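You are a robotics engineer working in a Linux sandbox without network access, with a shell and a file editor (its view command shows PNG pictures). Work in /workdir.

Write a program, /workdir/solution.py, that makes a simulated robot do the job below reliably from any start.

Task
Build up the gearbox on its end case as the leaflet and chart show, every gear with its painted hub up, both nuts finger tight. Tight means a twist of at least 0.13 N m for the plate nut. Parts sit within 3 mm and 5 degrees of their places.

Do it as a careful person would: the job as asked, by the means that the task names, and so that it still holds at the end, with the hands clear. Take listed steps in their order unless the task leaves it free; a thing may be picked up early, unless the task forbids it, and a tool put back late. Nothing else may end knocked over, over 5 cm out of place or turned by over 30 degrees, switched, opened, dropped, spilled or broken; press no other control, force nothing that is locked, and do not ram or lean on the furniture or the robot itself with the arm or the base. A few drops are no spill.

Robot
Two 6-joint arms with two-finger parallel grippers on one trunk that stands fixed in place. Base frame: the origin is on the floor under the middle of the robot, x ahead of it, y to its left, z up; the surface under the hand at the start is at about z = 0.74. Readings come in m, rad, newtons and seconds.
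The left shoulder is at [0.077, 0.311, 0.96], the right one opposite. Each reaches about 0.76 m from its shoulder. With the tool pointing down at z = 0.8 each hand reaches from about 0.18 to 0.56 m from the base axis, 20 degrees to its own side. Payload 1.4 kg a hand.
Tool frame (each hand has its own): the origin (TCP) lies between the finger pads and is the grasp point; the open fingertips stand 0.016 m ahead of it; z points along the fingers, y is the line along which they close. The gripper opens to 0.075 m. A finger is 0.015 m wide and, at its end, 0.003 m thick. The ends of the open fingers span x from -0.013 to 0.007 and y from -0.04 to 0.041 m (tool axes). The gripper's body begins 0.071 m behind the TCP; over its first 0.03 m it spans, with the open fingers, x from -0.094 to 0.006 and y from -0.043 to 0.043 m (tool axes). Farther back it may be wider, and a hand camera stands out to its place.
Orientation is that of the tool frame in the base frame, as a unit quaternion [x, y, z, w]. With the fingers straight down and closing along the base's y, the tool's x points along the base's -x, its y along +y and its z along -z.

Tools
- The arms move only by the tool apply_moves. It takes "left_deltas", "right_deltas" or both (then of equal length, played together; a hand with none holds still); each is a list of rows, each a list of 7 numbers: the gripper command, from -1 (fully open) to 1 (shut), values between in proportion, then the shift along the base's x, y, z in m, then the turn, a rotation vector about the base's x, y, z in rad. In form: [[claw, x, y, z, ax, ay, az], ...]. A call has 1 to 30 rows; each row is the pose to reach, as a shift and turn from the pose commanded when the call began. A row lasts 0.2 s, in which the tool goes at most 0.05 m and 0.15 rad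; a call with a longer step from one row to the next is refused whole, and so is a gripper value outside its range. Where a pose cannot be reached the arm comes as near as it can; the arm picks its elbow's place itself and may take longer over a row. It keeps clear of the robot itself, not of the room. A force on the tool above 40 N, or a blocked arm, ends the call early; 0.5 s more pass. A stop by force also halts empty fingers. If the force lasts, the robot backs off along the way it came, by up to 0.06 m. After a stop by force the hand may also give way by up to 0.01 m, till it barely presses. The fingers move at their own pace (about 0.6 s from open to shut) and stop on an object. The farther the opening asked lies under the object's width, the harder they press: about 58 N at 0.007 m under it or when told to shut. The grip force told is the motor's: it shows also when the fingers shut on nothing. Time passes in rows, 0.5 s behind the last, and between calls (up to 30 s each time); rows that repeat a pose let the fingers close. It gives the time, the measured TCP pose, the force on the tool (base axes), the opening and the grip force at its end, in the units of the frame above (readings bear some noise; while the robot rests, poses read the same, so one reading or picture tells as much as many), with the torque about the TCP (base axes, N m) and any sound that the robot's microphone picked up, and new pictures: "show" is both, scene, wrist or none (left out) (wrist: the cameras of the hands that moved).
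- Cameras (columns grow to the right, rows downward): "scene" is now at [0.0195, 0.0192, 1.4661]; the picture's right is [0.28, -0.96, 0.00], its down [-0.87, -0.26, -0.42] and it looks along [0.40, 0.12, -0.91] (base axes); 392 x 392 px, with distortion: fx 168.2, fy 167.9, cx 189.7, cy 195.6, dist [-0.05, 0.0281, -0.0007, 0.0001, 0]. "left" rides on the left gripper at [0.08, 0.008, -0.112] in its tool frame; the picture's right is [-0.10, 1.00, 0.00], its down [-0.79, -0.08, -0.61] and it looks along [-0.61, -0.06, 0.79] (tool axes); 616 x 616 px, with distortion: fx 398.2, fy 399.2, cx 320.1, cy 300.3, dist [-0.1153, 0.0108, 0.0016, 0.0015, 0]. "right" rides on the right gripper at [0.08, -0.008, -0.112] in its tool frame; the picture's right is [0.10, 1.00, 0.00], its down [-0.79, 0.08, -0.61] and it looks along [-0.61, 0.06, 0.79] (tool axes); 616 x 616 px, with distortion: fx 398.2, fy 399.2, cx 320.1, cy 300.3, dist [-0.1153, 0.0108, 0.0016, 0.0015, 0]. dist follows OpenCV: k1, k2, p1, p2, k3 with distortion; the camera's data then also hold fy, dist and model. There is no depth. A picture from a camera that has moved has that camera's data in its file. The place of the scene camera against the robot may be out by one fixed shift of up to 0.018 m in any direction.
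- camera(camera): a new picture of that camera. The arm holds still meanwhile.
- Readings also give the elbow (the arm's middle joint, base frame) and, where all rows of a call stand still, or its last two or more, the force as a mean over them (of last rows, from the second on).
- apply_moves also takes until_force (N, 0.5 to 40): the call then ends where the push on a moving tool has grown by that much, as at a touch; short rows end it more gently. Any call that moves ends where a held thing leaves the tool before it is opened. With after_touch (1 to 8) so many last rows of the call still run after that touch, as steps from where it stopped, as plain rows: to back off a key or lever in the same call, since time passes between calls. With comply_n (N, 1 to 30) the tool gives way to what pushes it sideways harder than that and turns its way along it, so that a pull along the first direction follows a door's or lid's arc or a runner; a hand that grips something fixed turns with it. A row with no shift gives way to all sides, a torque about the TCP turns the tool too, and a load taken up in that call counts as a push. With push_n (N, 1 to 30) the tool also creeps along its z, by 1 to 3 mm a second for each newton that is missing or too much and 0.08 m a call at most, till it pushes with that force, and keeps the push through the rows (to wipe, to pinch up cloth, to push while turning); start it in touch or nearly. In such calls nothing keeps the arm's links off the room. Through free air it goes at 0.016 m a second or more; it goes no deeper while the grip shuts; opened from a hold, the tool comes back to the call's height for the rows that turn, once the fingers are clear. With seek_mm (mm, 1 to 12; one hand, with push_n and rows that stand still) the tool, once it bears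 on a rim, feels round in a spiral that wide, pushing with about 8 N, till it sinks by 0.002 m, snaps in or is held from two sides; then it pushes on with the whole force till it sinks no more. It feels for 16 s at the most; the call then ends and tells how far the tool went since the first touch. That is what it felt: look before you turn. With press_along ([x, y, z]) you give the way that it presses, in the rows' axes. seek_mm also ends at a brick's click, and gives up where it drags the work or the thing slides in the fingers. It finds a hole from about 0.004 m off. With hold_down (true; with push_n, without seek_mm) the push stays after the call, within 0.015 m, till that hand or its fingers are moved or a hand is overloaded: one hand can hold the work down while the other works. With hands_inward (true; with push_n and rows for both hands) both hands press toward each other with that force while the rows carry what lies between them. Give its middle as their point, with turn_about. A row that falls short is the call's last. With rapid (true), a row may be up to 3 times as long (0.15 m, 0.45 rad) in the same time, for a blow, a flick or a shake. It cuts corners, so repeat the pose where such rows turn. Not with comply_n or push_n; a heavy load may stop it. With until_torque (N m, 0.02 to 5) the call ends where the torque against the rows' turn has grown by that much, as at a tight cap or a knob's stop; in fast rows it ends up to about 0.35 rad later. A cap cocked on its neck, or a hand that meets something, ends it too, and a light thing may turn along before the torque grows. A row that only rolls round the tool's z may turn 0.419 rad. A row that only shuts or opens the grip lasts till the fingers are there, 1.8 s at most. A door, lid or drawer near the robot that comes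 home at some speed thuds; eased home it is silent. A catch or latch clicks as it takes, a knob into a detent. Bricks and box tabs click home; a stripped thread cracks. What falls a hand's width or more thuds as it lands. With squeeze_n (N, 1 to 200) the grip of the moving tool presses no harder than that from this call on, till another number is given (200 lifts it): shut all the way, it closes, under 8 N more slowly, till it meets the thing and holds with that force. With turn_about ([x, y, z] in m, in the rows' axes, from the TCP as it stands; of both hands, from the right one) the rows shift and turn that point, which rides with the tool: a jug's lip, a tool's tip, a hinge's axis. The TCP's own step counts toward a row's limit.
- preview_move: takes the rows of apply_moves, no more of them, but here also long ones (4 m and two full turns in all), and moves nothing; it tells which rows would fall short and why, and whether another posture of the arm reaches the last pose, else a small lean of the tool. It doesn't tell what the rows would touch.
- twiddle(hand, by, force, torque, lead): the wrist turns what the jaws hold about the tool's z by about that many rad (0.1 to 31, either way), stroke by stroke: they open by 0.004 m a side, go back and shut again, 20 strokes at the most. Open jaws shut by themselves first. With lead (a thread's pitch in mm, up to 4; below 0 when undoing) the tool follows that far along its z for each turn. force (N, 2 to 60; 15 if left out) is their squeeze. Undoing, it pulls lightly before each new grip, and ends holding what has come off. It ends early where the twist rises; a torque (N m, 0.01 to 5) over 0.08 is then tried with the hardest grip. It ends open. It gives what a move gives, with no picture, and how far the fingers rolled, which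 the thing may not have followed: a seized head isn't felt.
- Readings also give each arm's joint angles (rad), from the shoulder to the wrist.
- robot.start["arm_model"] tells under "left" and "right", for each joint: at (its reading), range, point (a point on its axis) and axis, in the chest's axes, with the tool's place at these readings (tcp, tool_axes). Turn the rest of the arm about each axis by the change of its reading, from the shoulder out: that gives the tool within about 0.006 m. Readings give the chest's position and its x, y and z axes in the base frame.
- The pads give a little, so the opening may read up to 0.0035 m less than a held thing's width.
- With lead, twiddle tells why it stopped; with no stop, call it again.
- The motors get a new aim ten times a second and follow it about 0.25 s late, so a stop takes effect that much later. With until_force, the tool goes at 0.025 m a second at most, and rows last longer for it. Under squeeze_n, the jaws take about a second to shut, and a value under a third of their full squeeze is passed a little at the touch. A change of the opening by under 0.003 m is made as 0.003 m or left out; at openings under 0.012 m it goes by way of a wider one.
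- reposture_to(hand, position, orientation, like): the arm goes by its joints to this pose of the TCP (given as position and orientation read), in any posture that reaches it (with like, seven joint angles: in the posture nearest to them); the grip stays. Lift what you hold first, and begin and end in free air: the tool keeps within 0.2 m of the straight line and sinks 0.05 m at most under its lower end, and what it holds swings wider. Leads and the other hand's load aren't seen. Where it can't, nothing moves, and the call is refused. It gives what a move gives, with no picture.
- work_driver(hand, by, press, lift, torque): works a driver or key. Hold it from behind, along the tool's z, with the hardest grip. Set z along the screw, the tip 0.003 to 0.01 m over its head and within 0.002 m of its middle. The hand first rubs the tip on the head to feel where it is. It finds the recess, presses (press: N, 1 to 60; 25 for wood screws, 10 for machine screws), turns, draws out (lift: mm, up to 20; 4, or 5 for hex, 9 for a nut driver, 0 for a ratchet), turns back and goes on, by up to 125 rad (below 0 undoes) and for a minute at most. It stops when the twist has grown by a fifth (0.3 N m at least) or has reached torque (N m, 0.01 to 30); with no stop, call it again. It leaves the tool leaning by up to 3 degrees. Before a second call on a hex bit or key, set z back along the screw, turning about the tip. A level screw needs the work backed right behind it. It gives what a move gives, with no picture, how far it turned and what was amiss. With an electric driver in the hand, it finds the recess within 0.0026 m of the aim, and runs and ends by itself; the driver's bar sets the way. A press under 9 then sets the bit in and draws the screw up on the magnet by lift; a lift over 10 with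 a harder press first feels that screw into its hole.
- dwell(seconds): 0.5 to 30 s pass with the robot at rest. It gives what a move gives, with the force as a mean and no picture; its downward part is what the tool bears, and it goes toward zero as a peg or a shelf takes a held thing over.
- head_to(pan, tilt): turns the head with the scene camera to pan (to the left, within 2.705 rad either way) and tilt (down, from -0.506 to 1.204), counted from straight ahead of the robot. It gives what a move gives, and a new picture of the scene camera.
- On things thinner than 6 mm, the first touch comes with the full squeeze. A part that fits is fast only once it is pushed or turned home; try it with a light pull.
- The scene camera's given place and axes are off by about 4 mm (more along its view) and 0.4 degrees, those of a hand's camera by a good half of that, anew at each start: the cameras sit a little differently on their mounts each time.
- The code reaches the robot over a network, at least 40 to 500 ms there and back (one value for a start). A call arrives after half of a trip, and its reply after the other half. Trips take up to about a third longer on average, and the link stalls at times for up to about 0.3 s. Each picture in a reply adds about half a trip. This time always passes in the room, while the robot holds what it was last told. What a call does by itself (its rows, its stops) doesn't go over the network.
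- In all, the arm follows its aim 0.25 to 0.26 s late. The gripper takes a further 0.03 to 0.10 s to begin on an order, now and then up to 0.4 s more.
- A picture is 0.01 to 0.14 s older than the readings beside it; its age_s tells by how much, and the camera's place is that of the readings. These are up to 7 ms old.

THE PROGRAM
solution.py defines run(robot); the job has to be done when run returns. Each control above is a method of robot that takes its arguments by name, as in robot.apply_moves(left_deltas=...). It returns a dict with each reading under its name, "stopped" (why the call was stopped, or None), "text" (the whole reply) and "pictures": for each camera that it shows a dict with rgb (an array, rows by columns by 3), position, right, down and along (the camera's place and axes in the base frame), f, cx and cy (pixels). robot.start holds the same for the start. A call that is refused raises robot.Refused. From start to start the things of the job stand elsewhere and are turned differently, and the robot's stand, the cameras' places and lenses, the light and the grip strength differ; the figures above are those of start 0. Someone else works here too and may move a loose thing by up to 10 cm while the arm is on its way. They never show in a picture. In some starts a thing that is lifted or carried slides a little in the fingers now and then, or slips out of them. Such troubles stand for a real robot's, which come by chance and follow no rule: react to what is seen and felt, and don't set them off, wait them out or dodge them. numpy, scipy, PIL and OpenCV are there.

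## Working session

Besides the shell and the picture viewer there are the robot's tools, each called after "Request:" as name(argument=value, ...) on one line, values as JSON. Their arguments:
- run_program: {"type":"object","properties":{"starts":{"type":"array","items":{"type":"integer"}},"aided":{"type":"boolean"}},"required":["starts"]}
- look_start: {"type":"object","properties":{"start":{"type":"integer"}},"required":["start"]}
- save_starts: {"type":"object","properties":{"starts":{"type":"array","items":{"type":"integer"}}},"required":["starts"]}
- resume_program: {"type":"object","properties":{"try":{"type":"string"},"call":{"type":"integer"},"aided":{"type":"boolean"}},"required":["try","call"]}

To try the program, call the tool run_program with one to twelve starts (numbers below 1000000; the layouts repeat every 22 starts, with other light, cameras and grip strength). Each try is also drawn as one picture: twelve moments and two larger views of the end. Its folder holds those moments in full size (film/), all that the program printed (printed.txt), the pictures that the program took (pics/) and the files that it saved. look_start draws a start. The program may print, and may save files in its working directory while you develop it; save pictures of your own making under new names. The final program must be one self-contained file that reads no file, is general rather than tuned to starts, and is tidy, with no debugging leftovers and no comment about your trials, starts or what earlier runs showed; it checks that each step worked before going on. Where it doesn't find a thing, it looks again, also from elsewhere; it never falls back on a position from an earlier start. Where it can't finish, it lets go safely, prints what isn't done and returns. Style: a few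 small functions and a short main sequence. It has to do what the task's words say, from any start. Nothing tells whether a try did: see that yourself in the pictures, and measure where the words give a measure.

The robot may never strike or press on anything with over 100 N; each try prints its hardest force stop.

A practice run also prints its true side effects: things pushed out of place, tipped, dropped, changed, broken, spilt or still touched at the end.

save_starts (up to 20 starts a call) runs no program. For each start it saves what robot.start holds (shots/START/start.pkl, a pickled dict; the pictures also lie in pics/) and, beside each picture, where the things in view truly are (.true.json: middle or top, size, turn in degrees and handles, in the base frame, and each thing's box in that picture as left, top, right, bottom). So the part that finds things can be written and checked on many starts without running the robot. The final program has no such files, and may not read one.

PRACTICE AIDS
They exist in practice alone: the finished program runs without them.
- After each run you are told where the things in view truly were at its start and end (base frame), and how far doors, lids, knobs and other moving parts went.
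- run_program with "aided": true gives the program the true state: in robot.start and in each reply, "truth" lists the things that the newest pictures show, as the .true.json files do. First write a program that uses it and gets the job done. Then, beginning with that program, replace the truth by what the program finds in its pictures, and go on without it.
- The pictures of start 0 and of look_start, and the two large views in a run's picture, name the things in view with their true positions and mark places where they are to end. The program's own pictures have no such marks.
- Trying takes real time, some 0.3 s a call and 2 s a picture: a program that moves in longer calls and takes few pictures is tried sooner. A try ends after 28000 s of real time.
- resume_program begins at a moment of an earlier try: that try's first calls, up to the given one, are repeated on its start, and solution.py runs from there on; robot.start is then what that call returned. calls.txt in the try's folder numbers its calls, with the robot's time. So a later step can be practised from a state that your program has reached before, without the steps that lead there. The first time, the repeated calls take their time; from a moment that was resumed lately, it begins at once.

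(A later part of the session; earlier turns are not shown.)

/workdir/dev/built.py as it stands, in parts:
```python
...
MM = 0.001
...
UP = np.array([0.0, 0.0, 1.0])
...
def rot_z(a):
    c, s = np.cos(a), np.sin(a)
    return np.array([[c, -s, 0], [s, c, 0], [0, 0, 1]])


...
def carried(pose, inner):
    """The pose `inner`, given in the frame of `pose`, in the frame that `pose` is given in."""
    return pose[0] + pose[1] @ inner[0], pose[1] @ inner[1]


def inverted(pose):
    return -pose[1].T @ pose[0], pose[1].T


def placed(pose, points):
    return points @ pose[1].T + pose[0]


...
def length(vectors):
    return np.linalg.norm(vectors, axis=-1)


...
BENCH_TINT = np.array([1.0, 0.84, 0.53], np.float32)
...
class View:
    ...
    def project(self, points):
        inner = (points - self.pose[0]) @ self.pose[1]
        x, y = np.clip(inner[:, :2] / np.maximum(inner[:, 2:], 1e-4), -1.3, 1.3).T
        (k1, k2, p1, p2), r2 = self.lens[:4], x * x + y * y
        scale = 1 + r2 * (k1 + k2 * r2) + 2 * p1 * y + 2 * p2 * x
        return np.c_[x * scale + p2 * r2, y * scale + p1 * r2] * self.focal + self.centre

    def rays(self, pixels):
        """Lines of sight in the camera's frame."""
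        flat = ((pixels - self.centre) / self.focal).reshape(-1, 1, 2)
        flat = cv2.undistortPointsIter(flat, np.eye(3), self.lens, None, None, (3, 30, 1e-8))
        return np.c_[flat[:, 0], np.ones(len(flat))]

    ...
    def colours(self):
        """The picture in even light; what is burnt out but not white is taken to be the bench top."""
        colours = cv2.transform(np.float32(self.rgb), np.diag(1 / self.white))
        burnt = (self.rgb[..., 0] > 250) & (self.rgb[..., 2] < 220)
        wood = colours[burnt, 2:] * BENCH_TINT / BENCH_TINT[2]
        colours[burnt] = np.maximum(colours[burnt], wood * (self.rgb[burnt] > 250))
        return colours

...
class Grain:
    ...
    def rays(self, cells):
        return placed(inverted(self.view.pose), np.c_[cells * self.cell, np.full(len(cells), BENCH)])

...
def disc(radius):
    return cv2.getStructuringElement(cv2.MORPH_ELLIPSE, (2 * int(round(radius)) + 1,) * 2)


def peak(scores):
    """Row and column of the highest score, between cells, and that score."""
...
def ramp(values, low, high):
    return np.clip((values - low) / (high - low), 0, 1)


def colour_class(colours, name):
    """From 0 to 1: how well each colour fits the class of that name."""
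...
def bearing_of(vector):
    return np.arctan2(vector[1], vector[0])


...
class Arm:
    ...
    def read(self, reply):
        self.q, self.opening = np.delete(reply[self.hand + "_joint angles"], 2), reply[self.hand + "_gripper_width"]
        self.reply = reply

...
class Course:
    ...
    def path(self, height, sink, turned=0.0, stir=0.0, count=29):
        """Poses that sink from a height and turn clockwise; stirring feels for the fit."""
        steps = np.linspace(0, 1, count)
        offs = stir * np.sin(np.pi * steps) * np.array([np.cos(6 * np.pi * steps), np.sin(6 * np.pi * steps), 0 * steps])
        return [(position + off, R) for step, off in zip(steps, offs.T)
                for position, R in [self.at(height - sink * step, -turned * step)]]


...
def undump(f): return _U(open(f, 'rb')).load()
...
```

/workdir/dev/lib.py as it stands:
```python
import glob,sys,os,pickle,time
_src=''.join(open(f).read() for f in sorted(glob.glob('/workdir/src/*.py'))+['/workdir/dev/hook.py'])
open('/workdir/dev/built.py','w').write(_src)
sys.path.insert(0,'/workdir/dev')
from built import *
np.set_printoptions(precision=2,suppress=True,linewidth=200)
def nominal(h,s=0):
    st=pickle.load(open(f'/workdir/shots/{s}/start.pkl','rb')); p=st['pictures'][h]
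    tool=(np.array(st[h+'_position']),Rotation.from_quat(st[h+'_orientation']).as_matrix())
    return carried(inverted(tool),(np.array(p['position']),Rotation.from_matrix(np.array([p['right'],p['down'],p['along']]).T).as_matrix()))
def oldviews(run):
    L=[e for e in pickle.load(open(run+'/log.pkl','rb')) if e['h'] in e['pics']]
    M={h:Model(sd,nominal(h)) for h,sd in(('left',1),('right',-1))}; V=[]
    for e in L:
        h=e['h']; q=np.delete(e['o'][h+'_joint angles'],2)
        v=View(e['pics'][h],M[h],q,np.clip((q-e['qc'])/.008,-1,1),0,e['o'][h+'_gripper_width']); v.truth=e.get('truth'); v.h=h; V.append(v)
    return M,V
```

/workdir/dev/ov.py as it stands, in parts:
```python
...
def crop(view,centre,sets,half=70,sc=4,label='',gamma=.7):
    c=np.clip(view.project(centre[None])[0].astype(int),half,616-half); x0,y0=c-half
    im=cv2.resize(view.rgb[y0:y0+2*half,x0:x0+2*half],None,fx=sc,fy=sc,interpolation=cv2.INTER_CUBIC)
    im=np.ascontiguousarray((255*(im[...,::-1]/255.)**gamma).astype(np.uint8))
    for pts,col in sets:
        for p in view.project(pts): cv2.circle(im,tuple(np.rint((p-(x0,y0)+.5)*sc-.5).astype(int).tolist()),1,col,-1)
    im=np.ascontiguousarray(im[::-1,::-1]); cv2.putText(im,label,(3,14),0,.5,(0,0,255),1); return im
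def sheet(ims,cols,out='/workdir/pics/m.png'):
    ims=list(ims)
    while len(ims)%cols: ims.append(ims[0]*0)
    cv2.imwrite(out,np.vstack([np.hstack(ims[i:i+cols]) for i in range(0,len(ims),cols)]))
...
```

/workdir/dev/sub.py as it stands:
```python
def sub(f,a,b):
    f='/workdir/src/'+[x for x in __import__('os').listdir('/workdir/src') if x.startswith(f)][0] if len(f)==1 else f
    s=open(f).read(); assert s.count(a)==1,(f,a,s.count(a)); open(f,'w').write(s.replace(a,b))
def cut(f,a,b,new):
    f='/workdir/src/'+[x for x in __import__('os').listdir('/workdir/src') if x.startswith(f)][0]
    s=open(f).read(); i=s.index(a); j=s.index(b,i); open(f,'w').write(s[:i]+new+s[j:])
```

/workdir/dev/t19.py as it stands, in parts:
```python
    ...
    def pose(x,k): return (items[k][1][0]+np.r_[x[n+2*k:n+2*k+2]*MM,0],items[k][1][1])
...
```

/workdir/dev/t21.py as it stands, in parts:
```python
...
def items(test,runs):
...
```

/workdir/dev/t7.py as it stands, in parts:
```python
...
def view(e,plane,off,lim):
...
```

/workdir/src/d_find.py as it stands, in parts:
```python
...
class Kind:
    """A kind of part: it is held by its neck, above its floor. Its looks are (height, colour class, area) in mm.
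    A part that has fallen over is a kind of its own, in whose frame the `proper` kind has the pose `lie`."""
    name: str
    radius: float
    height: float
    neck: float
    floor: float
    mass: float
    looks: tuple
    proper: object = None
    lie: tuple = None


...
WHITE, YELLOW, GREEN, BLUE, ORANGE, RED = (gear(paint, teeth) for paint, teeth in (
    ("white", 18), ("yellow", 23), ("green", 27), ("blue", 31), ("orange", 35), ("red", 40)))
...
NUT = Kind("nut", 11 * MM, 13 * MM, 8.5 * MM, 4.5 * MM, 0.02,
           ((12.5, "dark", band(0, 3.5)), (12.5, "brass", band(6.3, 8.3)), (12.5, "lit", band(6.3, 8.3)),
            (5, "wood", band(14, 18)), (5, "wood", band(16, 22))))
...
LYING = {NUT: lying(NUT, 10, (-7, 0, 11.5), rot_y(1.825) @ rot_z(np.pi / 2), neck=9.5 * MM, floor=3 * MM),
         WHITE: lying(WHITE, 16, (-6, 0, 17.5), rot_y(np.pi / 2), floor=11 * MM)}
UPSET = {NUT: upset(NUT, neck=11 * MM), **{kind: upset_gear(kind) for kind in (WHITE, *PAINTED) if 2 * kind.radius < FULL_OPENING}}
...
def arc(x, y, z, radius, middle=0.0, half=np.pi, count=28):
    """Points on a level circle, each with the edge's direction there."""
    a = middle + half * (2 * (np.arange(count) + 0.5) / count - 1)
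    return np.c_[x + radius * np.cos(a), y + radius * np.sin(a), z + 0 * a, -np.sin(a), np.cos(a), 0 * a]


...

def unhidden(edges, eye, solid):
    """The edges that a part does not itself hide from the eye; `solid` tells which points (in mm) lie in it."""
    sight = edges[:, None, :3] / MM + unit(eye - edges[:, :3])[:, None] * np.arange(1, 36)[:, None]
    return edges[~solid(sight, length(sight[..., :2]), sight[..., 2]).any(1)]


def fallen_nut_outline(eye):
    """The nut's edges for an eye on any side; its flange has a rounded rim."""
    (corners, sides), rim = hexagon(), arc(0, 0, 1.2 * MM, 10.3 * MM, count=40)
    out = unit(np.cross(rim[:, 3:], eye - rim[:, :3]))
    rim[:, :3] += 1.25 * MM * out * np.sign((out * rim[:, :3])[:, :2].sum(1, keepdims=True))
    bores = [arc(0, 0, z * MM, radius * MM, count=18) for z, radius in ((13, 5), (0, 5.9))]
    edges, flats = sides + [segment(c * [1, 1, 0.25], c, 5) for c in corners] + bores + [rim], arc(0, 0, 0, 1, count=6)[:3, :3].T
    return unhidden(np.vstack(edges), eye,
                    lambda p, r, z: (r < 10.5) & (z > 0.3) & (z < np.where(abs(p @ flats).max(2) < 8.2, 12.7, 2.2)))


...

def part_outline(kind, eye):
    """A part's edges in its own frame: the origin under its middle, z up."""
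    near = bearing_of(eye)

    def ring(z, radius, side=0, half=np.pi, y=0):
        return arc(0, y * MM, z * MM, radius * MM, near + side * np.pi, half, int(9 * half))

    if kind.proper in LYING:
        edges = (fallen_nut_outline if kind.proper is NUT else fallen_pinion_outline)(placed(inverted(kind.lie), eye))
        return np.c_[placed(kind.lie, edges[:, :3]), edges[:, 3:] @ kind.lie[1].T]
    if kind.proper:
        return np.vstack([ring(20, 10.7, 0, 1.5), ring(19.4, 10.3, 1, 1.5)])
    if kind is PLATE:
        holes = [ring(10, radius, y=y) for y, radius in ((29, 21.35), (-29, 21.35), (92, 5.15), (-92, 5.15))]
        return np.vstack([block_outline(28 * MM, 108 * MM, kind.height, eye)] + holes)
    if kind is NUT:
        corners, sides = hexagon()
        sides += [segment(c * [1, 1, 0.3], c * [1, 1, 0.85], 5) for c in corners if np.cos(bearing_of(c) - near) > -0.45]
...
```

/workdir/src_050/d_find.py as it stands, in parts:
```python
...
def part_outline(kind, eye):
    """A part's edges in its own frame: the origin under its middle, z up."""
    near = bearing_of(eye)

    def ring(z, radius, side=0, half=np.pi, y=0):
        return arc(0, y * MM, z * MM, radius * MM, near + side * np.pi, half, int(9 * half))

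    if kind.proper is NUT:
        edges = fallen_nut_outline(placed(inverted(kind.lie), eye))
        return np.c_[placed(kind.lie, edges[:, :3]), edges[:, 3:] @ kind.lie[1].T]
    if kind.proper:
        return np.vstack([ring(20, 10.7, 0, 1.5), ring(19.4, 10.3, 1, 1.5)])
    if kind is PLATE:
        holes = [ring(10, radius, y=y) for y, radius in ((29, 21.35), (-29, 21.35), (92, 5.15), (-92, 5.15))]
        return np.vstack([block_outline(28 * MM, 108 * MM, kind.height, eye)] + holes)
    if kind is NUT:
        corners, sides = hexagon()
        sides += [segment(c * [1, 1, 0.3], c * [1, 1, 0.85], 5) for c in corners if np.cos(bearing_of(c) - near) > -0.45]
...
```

View /workdir/pics/m.png

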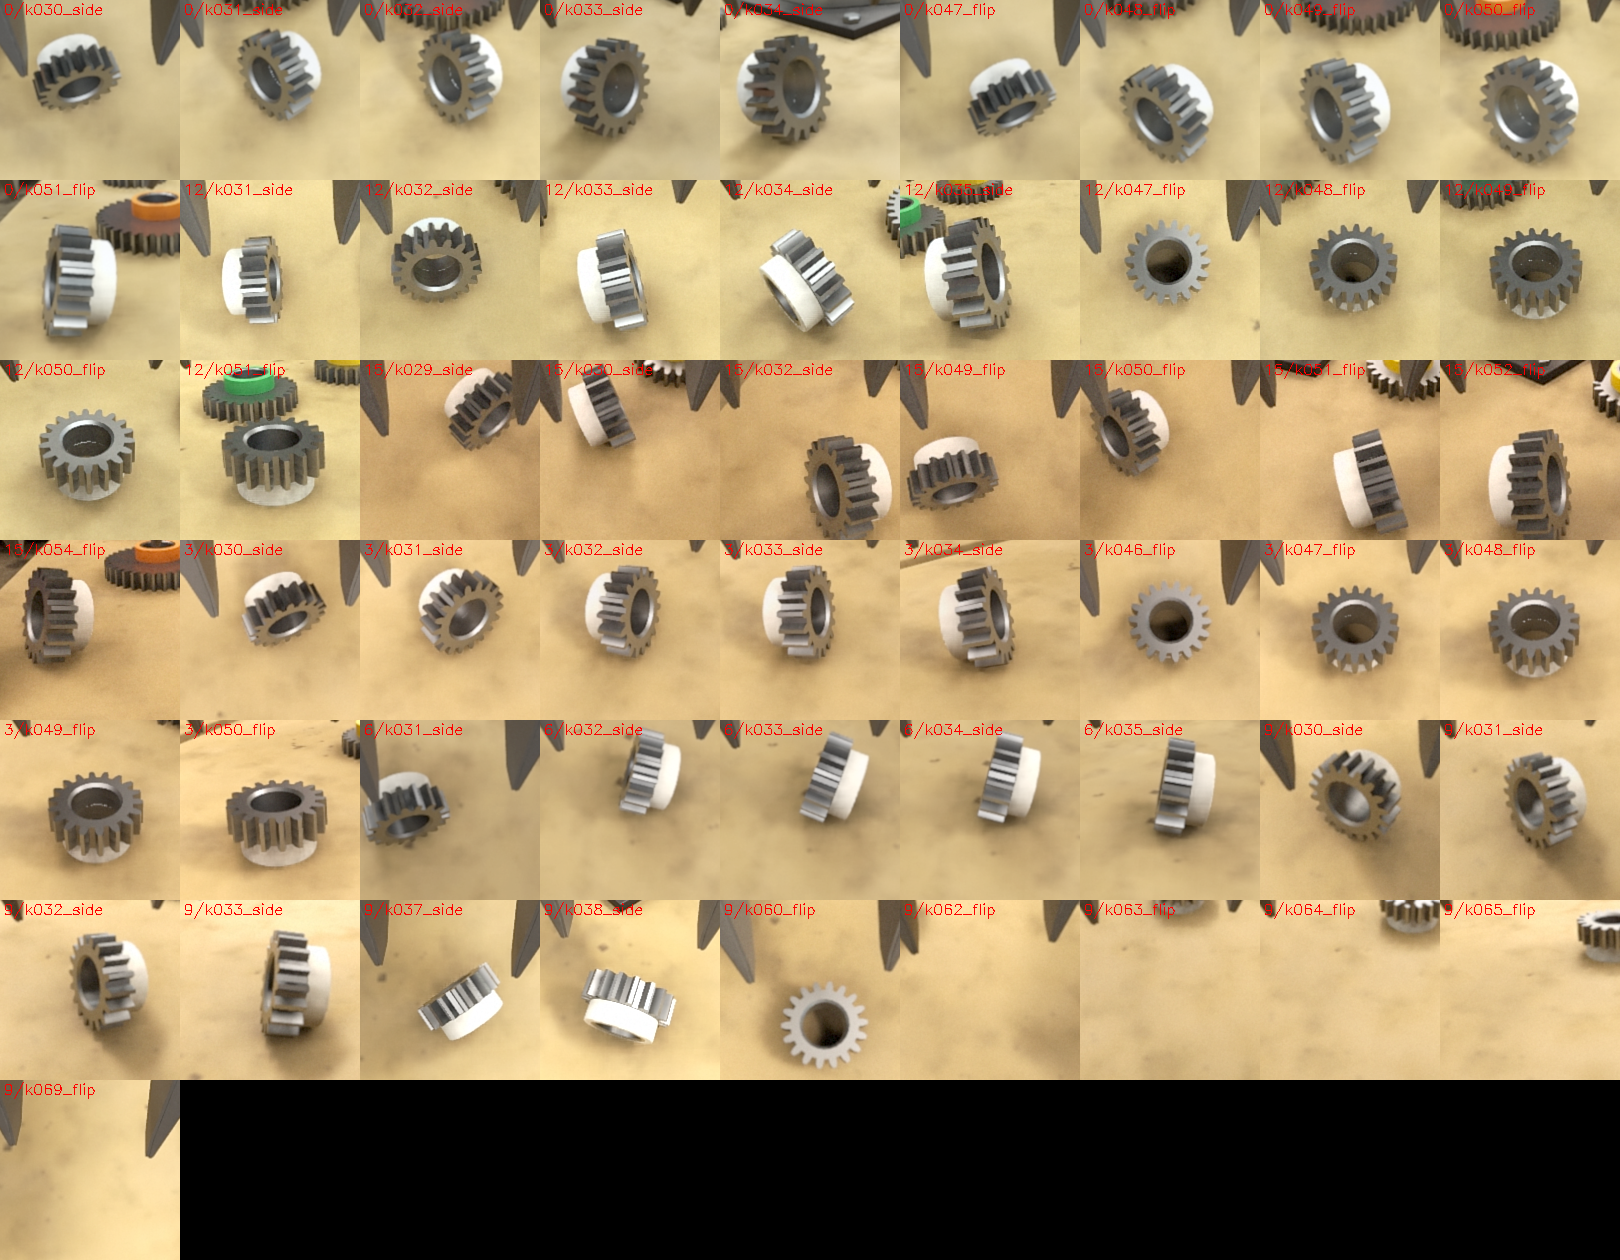

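```bash
cd /workdir/dev && python - <<'E'
from sub import *
old=open('/workdir/src_050/d_find.py').read()
i=old.index('def fallen_nut_outline'); j=old.index('def part_outline')
cut('d','def unhidden','def part_outline',old[i:j])
sub('d','''    if kind.proper in LYING:
        edges = (fallen_nut_outline if kind.proper is NUT else fallen_pinion_outline)(placed(inverted(kind.lie), eye))
''','''    if kind.proper is NUT:
        edges = fallen_nut_outline(placed(inverted(kind.lie), eye))
''')
sub('d','''    lie: tuple = None
''','''    lie: tuple = (np.zeros(3), np.eye(3))
''')
s=open('/workdir/src/d_find.py').read().rstrip('\n')+'''


def likeness(view, kind, pose):
    """How well a rough painting of the white gear, lying so, fits a close picture near this pose, and at which pose."""
    gear, middle = carried(pose, kind.lie), pose[0] + UP * kind.height / 2
    teeth, hub = (0, 10, 17, (0.5, 0.45, 0.4)), (10, 20, 15.2, (0.95, 0.93, 0.88))
    far, near, face = (teeth, hub, 20) if placed(inverted(gear), view.pose[0])[2] > 10 * MM else (hub, teeth, 0)
    painting = np.tile(BENCH_TINT, (*view.clear.shape, 1))
    for low, high, radius, colour in (far, near, (face, face, 10.5, (0.35, 0.32, 0.28))):
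        rims = view.project(placed(gear, np.vstack([arc(0, 0, z * MM, radius * MM)[:, :3] for z in (low, high)])))
        cv2.fillConvexPoly(painting, cv2.convexHull(np.rint(rims).astype(np.int32)), colour)
    pixel, half = view.project(middle[None])[0], int(27 * MM * view.focal[0] / length(middle - view.pose[0]))
    picture = np.where(view.clear[..., None], view.colours(), BENCH_TINT)
    scores = cv2.matchTemplate(*(cv2.getRectSubPix(image, (size, size), pixel.tolist())
                                 for image, size in ((picture, 4 * half), (painting, 2 * half))), cv2.TM_CCOEFF_NORMED)
    at, score = peak(scores)
    way = view.pose[1] @ view.rays(pixel + at[::-1] - half)[0]
    return score, (pose[0] - middle + view.pose[0] + way * (middle - view.pose[0])[2] / way[2], pose[1])
'''
open('/workdir/src/d_find.py','w').write(s)
E
cd /workdir; cat > dev/t51.py <<'E'
import sys; sys.path.insert(0,'/workdir/dev')
from lib import *
from ov import *
import glob,built
ims=[]
def judge(v,pos):
    lies=[(WHITE,0),(UPSET[WHITE],0),*product([LYING[WHITE]],np.radians(np.arange(0,360,10)))]
    R=[(*likeness(v,k,likeness(v,k,(pos,rot_z(y)))[1]),k) for k,y in lies]
    return R[0],R[1],max(R[2:],key=lambda r:r[0])
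def rims(k,P): return placed(carried(P,k.lie),np.vstack([arc(0,0,z*MM,r*MM)[:,:3] for z,r in((0,18),(20,15.2))]))
if sys.argv[1]=='f':
  for f in sorted(glob.glob('runs/050_start*/k*_side.pkl')+glob.glob('runs/050_start*/k*_flip.pkl')):
    v,p,t=undump(f); t0=time.time(); R=judge(v,p.pose[0]); s,P,k=max(R,key=lambda r:r[0])
    ims.append(crop(v,p.pose[0]+UP*.017,[(rims(k,P),(255,0,255))],half=90,sc=1,label=' '.join('%.2f'%r[0] for r in R)))
  print(time.time()-t0); sheet(ims[:54],9)
else:
  for f in sorted(glob.glob('runs/03[5-9]_start*/k0[0-9]*_see.pkl')+glob.glob('runs/04*/k0*_see.pkl')):
    try: v,p=undump(f)
    except Exception as e: continue
    if p.kind is WHITE:
        try: R=judge(v,p.pose[0]); print(f[5:-8],' '.join('%.2f'%r[0] for r in R),(R[0][1][0]-p.pose[0])[:2]*1e3)
        except Exception as e: print(f,e)
E
python dev/t51.py f; python dev/t51.py u
```

```text
1.3290293216705322
035_start22/k048 0.75 0.44 0.53 [-0.33 -0.29]
035_start23/k046 0.78 0.49 0.59 [-0.67 -0.39]
035_start24/k048 0.78 0.50 0.58 [-0.12 -0.63]
035_start25/k049 0.76 0.51 0.58 [0.09 0.08]
035_start26/k047 0.70 0.48 0.69 [ 0.18 -0.87]
035_start27/k045 0.76 0.45 0.55 [ 0.11 -0.39]
035_start27/k058 0.65 0.52 0.49 [6.49 0.98]
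035_start28/k049 0.77 0.45 0.54 [-0.84 -0.66]
035_start30/k046 0.74 0.46 0.57 [-1.09 -0.05]
035_start31/k046 0.75 0.45 0.53 [ 0.29 -0.34]
035_start33/k049 0.72 0.43 0.48 [-0.16  0.15]
036_start29/k064 0.76 0.42 0.55 [-0.32 -0.51]
036_start29/k077 0.31 0.66 0.64 [159.75   7.36]
036_start29/k087 0.55 0.46 0.45 [ 0.66 -0.95]
036_start32/k048 0.72 0.46 0.46 [-0.12 -0.17]
036_start34/k046 0.73 0.44 0.47 [12.42 -0.35]
036_start36/k046 0.73 0.49 0.47 [ 0.17 -0.23]
036_start36/k056 0.67 0.52 0.57 [ 0.71 -1.04]
036_start38/k052 0.74 0.43 0.49 [-1.37 -0.41]
036_start39/k049 0.76 0.42 0.52 [-0.66 -0.52]
036_start40/k045 0.77 0.50 0.57 [-1.24 -0.56]
036_start41/k050 0.78 0.46 0.55 [-1.07 -0.08]
042_start23/k047 0.77 0.49 0.59 [-0.7  -0.31]
042_start37/k046 0.74 0.47 0.52 [-1.25 -0.46]
042_start44/k048 0.77 0.47 0.53 [-0.53 -0.58]
042_start45/k047 0.75 0.46 0.58 [-0.4  -0.14]
042_start46/k048 0.77 0.48 0.56 [ 0.38 -0.56]
042_start47/k048 0.74 0.50 0.59 [ 0.24 -0.08]
042_start47/k058 0.75 0.50 0.60 [ 0.11 -0.19]
042_start48/k047 0.72 0.46 0.67 [ 0.5  -0.32]
042_start49/k045 0.75 0.47 0.53 [-0.47 -0.9 ]
042_start49/k056 0.63 0.50 0.60 [1.36 2.38]
042_start50/k049 0.77 0.43 0.49 [-0.95 -0.72]
042_start51/k057 0.78 0.47 0.58 [-0.07 -0.34]
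042_start52/k051 0.72 0.51 0.61 [-1.18  0.01]
042_start53/k050 0.76 0.45 0.52 [ 1.   -0.42]
049_start54/k049 0.33 0.37 0.44 [60.33 20.22]
049_start54/k052 0.72 0.45 0.54 [ 0.08 -0.43]
049_start55/k050 0.70 0.47 0.52 [-0.25 -0.17]
049_start56/k047 0.74 0.47 0.53 [11.12 -0.61]
049_start56/k048 0.77 0.49 0.56 [3.84 1.16]
049_start57/k056 0.77 0.44 0.54 [13.75 11.99]
049_start57/k057 0.78 0.47 0.55 [26.63 22.8 ]
049_start57/k060 0.74 0.51 0.54 [ 0.14 -0.42]
049_start57/k071 0.58 0.49 0.43 [ 0.36 -1.1 ]
049_start58/k049 0.69 0.50 0.46 [0.28 0.07]
049_start58/k059 0.65 0.52 0.57 [0.74 0.33]
049_start59/k049 0.71 0.42 0.46 [-1.02 -0.58]
049_start60/k047 0.75 0.50 0.51 [-0.98 -0.58]
049_start61/k047 0.77 0.45 0.54 [-0.46 -0.5 ]
049_start62/k046 0.76 0.48 0.57 [-0.7  -0.49]
049_start63/k052 0.78 0.49 0.60 [-1.21 -0.39]
049_start66/k047 0.52 0.40 0.45 [-52.76 -14.59]
049_start66/k050 0.72 0.48 0.45 [-0.06 -0.2 ]
049_start66/k060 0.76 0.49 0.58 [0.41 0.31]
049_start67/k048 0.77 0.42 0.58 [-0.79 -0.39]
```

View /workdir/pics/m.png

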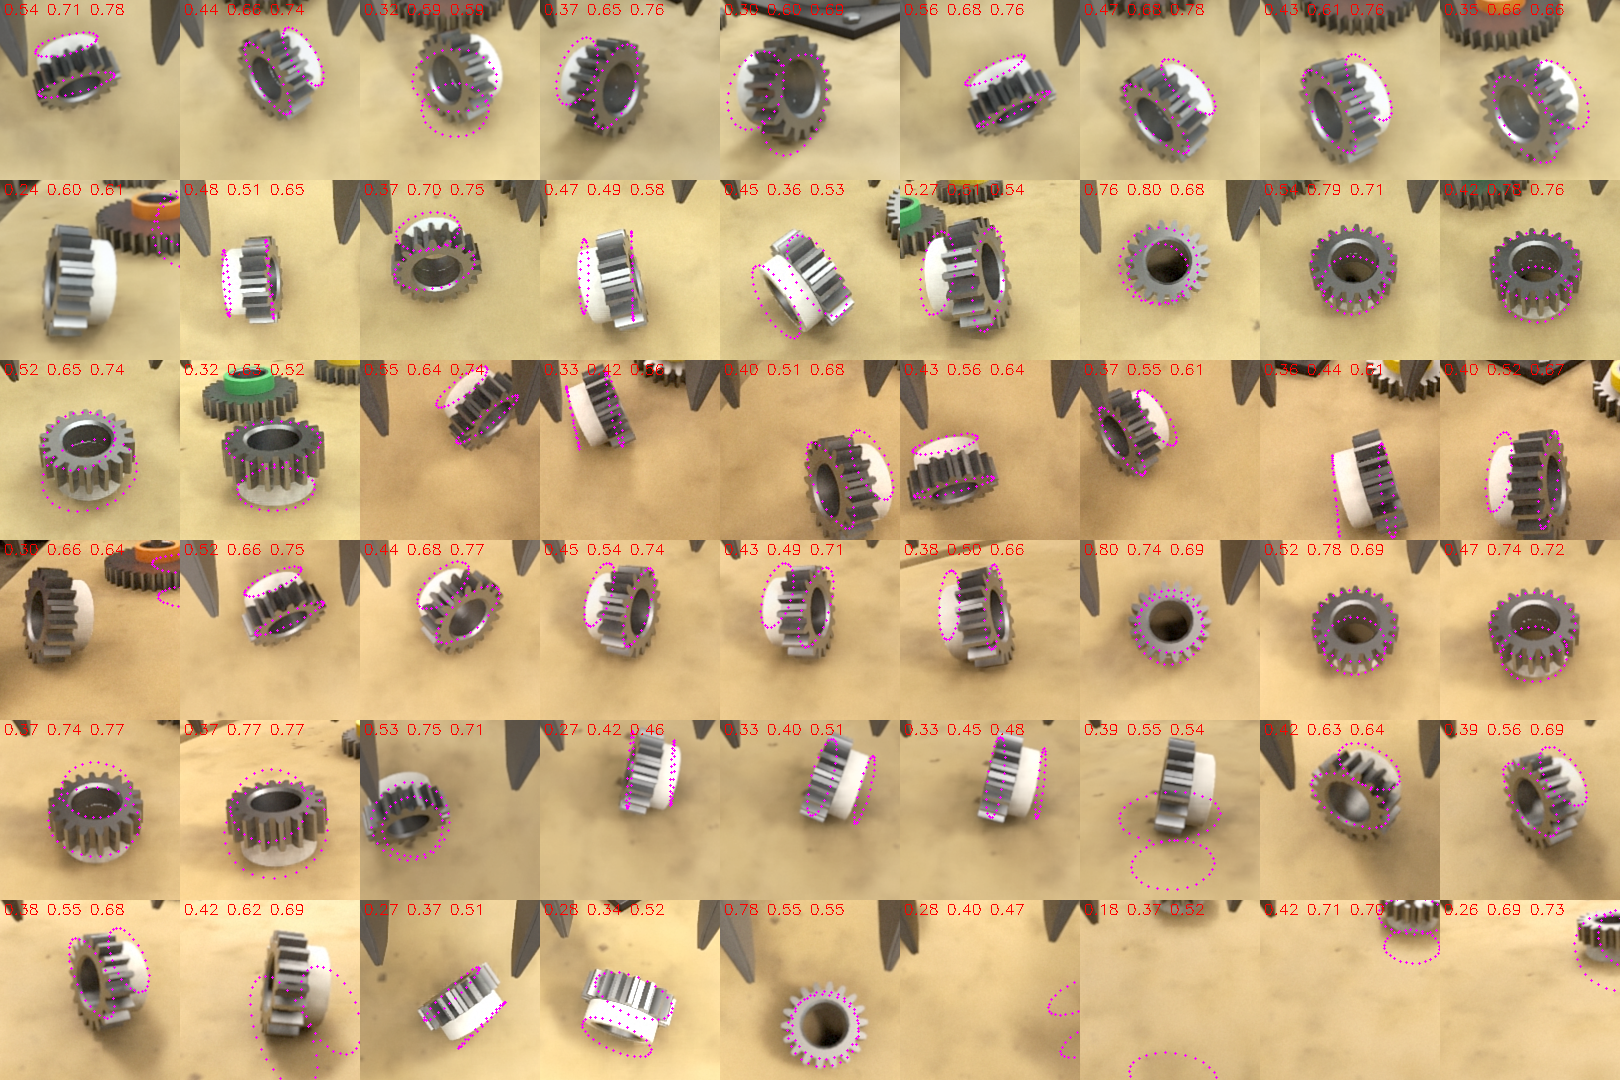

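```bash
cd /workdir; cat > dev/t52.py <<'E'
import sys; sys.path.insert(0,'/workdir/dev')
from lib import *
from ov import *
import glob,built
def like(view, picture, C, kind, pose):
    gear, middle = carried(pose, kind.lie), pose[0] + UP * kind.height / 2
    teeth, hub = (0, 10, 17, C[1]), (10, 20, 15.2, C[2])
    far, near, face = (teeth, hub, 20) if placed(inverted(gear), view.pose[0])[2] > 10 * MM else (hub, teeth, 0)
    painting = np.tile(np.float32(C[0]), (*view.clear.shape, 1))
    for low, high, radius, colour in (far, near, (face, face, 10.5, C[3])):
        rims = view.project(placed(gear, np.vstack([arc(0, 0, z * MM, radius * MM)[:, :3] for z in (low, high)])))
        cv2.fillConvexPoly(painting, cv2.convexHull(np.rint(rims).astype(np.int32)), colour)
    pixel, half = view.project(middle[None])[0], int(25 * MM * view.focal[0] / length(middle - view.pose[0]))
    scores = cv2.matchTemplate(*(cv2.getRectSubPix(image, (size, size), pixel.tolist())
                                 for image, size in ((picture, 4 * half), (painting, 2 * half))), cv2.TM_CCOEFF_NORMED)
    at, score = peak(scores)
    way = view.pose[1] @ view.rays(pixel + at[::-1] - half)[0]
    return score, (pose[0] - middle + view.pose[0] + way * (middle - view.pose[0])[2] / way[2], pose[1])
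def feats(v,mode):
    c=np.where(v.clear[...,None],v.colours(),BENCH_TINT)
    cc=lambda n:colour_class(c,n)
    if mode==0: return np.dstack([cc('odd'),cc('white'),cc('dark')]),[(0,0,0),(.8,.2,.4),(1,1,0),(.9,.1,.7)]
    if mode==1: return np.dstack([cc('odd'),cc('white'),0*cc('dark')]),[(0,0,0),(.8,.2,0),(1,1,0),(.9,0,0)]
    if mode==2: return np.dstack([cc('odd'),cv2.morphologyEx(cc('white'),cv2.MORPH_OPEN,disc(2)),0*cc('dark')]),[(0,0,0),(.8,.1,0),(1,1,0),(.9,0,0)]
    g=np.sqrt(c[...,2]); rough=ramp(cv2.morphologyEx(g,cv2.MORPH_GRADIENT,disc(1)),.05,.12)
    odd=cv2.morphologyEx(np.maximum(rough,cc('grey')),cv2.MORPH_CLOSE,disc(3))
    if mode==3: return np.dstack([odd,cv2.morphologyEx(cc('white'),cv2.MORPH_OPEN,disc(2)),0*odd]),[(0,0,0),(1,.1,0),(1,1,0),(1,0,0)]
    if mode==4: return np.dstack([odd,cc('white'),cc('dark')*.5]),[(0,0,0),(1,.2,.2),(1,1,0),(1,0,.4)]
    if mode==5: return np.dstack([odd,cc('white'),c[...,2]]),[(0,0,.5),(1,.2,.4),(1,1,.9),(1,0,.3)]
lies=[(WHITE,0),(UPSET[WHITE],0),*product([LYING[WHITE]],np.radians(np.arange(0,360,10)))]
def rims(k,P): return placed(carried(P,k.lie),np.vstack([arc(0,0,z*MM,r*MM)[:,:3] for z,r in((0,18),(20,15.2))]))
D=[(f,*undump(f)[:2]) for f in sorted(glob.glob('runs/050_start*/k*_side.pkl')+glob.glob('runs/050_start*/k*_flip.pkl'))]
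if __name__=='__main__':
 for mode in map(int,sys.argv[1:]):
    ims=[]; G={}; bad=0
    for f,v,p in D:
        lab=UPSET[WHITE] if 'flip' in f and f.split('/')[1][9:] in('3','9','12') else LYING[WHITE]
        pos=p.pose[0]
        if 'flip' in f and 'start9' in f:
            if 'k060' not in f: pos=G[f.split('/')[1]+f[-8:]][0][1][0]
        F,C=feats(v,mode); F=np.float32(F)
        R=[(*like(v,F,C,k,(pos,rot_z(y))),k) for k,y in lies]; R=R[0],R[1],max(R[2:],key=lambda r:r[0]); s,P,k=max(R,key=lambda r:r[0])
        bad+=k is not lab; G.setdefault(f.split('/')[1]+f[-8:],[]).append(next(r for r in R if r[2] is lab))
        ims.append(crop(v,pos+UP*.017,[(rims(k,P),(255,0,255) if k is lab else (255,0,0))],half=90,sc=1,label=' '.join('%.2f'%r[0] for r in R)))
    E=[];Y=[]
    for g in G.values():
        X=np.array([r[1][0] for r in g]); E+=list(length(X-np.median(X,0))*1e3); y=np.array([np.exp(1j*bearing_of(r[1][1][:,0])) for r in g]); Y+=list(np.degrees(abs(np.angle(y/y.mean()))))
    print(mode,'bad',bad,'pos',np.percentile(E,[50,80,95]),'yaw',np.percentile(Y,[50,80,95]),'least',np.percentile([r[0] for g in G.values() for r in g],[0,10,50]))
 sheet(ims[:54],9)
E
python dev/t52.py 0 1 2 3 4 5
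```

```text
0 bad 14 pos [ 1.27  3.23 15.48] yaw [ 2.    7.91 13.87] least [0.2  0.62 0.71]
1 bad 11 pos [ 1.12  3.52 15.46] yaw [ 2.    9.94 18.64] least [0.23 0.65 0.75]
2 bad 11 pos [ 1.49  3.78 15.44] yaw [ 2.    9.94 20.6 ] least [0.23 0.63 0.75]
3 bad 10 pos [ 1.41  3.56 19.03] yaw [ 3.33  8.41 19.11] least [0.03 0.58 0.73]
4 bad 8 pos [ 1.06  3.39 18.62] yaw [ 3.33 10.   20.  ] least [0.03 0.61 0.72]
5 bad 8 pos [ 1.13  3.07 24.47] yaw [ 3.33  7.99 12.01] least [0.   0.58 0.71]
```

View /workdir/pics/m.png

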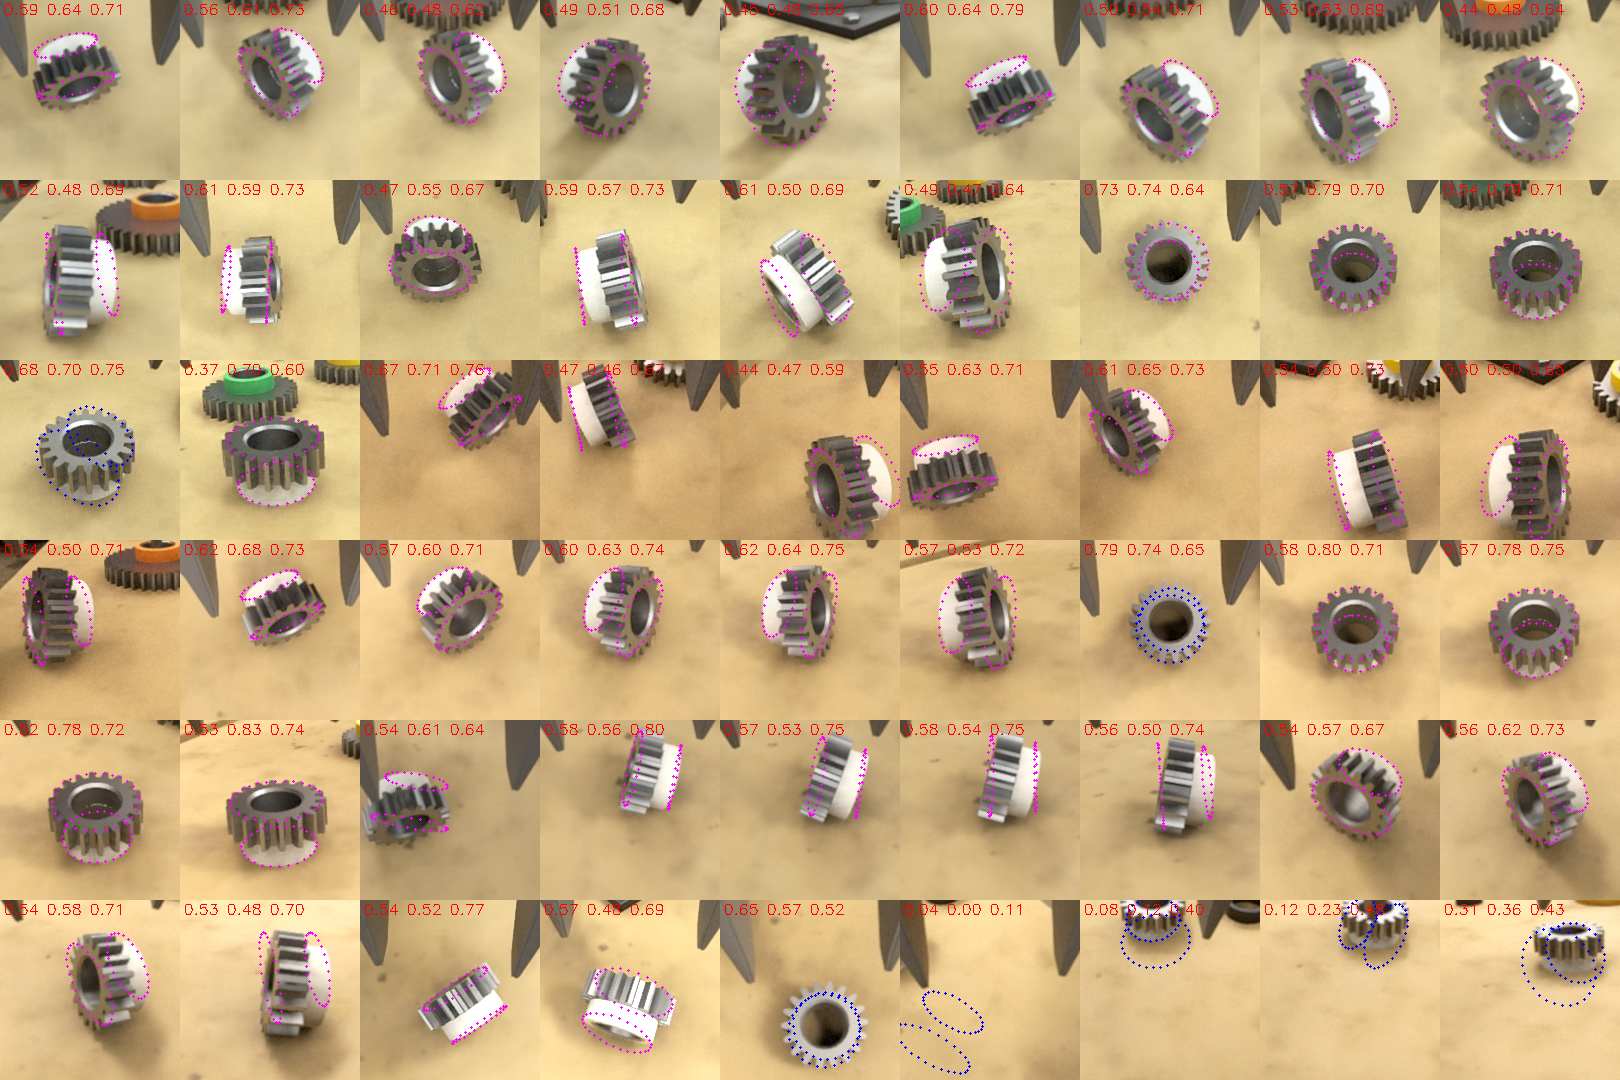

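```bash
cd /workdir; python - <<'E'
s=open('dev/t52.py').read()
s=s.replace("lies=[(WHITE","""    C=[(0,0,.5),(1,.2,.4),(1,1,.9),(1,0,.3)]
    if mode==6: return np.dstack([cc('odd'),cc('white'),c[...,2]]),C
    if mode==7: return np.dstack([cc('grey'),cc('white'),c[...,2]]),C
    if mode==8: return np.dstack([cv2.morphologyEx(cc('grey'),cv2.MORPH_CLOSE,disc(4)),cc('white'),c[...,2]]),C
    if mode==9: return np.dstack([cv2.morphologyEx(cc('grey'),cv2.MORPH_CLOSE,disc(6)),cc('white'),c[...,2]]),C
lies=[(WHITE""",1)
s=s.replace("if __name__","""D=[d for d in D if not ('start9' in d[0] and 'flip' in d[0])]
for f in sorted(glob.glob('runs/03[56]_start*/k0[4-9]*_see.pkl')+glob.glob('runs/04[29]*/k0[4-9]*_see.pkl')):
    v,p=undump(f)
    if p.kind is WHITE and f[5:-8] not in ('036_start29/k077','049_start54/k049','049_start66/k047','049_start57/k057'): D.append((f,v,p))
if __name__""")
s=s.replace("        pos=p.pose[0]\n","        pos=p.pose[0]\n        if '_see' in f: lab=WHITE\n")
s=s.replace("bad+=k is not lab;","bad+=k is not lab; k is lab or print('   ',f[5:],k.name,' '.join('%.2f'%r[0] for r in R));")
s=s.replace("    for g in G.values():\n","    for g in [g for n,g in G.items() if '_see' not in n]:\n")
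open('dev/t52.py','w').write(s)
E
python dev/t52.py 5 6 7 8 9
```

```text
    050_start12/k050_flip.pkl lying white gear 0.68 0.70 0.75
    050_start3/k046_flip.pkl white gear 0.79 0.74 0.65
5 bad 2 pos [0.98 2.21 3.65] yaw [ 3.33  7.99 12.01] least [0.53 0.65 0.78]
    050_start12/k050_flip.pkl lying white gear 0.69 0.70 0.76
    050_start3/k046_flip.pkl white gear 0.81 0.75 0.66
    050_start6/k031_side.pkl upset white gear 0.58 0.68 0.65
6 bad 3 pos [1.16 2.2  4.66] yaw [ 2.01  7.94 11.99] least [0.54 0.66 0.78]
    050_start12/k047_flip.pkl white gear 0.75 0.74 0.65
    050_start12/k050_flip.pkl lying white gear 0.65 0.66 0.72
    050_start3/k046_flip.pkl white gear 0.81 0.74 0.67
7 bad 3 pos [1.18 2.06 3.73] yaw [ 2.  8. 11.] least [0.53 0.65 0.77]
    050_start12/k050_flip.pkl lying white gear 0.69 0.72 0.77
    050_start3/k046_flip.pkl white gear 0.82 0.79 0.68
8 bad 2 pos [1.08 1.74 3.6 ] yaw [2.  4.8 8. ] least [0.56 0.68 0.8 ]
    050_start12/k050_flip.pkl lying white gear 0.70 0.73 0.77
    050_start3/k046_flip.pkl white gear 0.81 0.78 0.68
9 bad 2 pos [1.07 1.84 3.58] yaw [ 0.  6. 10.] least [0.56 0.7  0.81]
```

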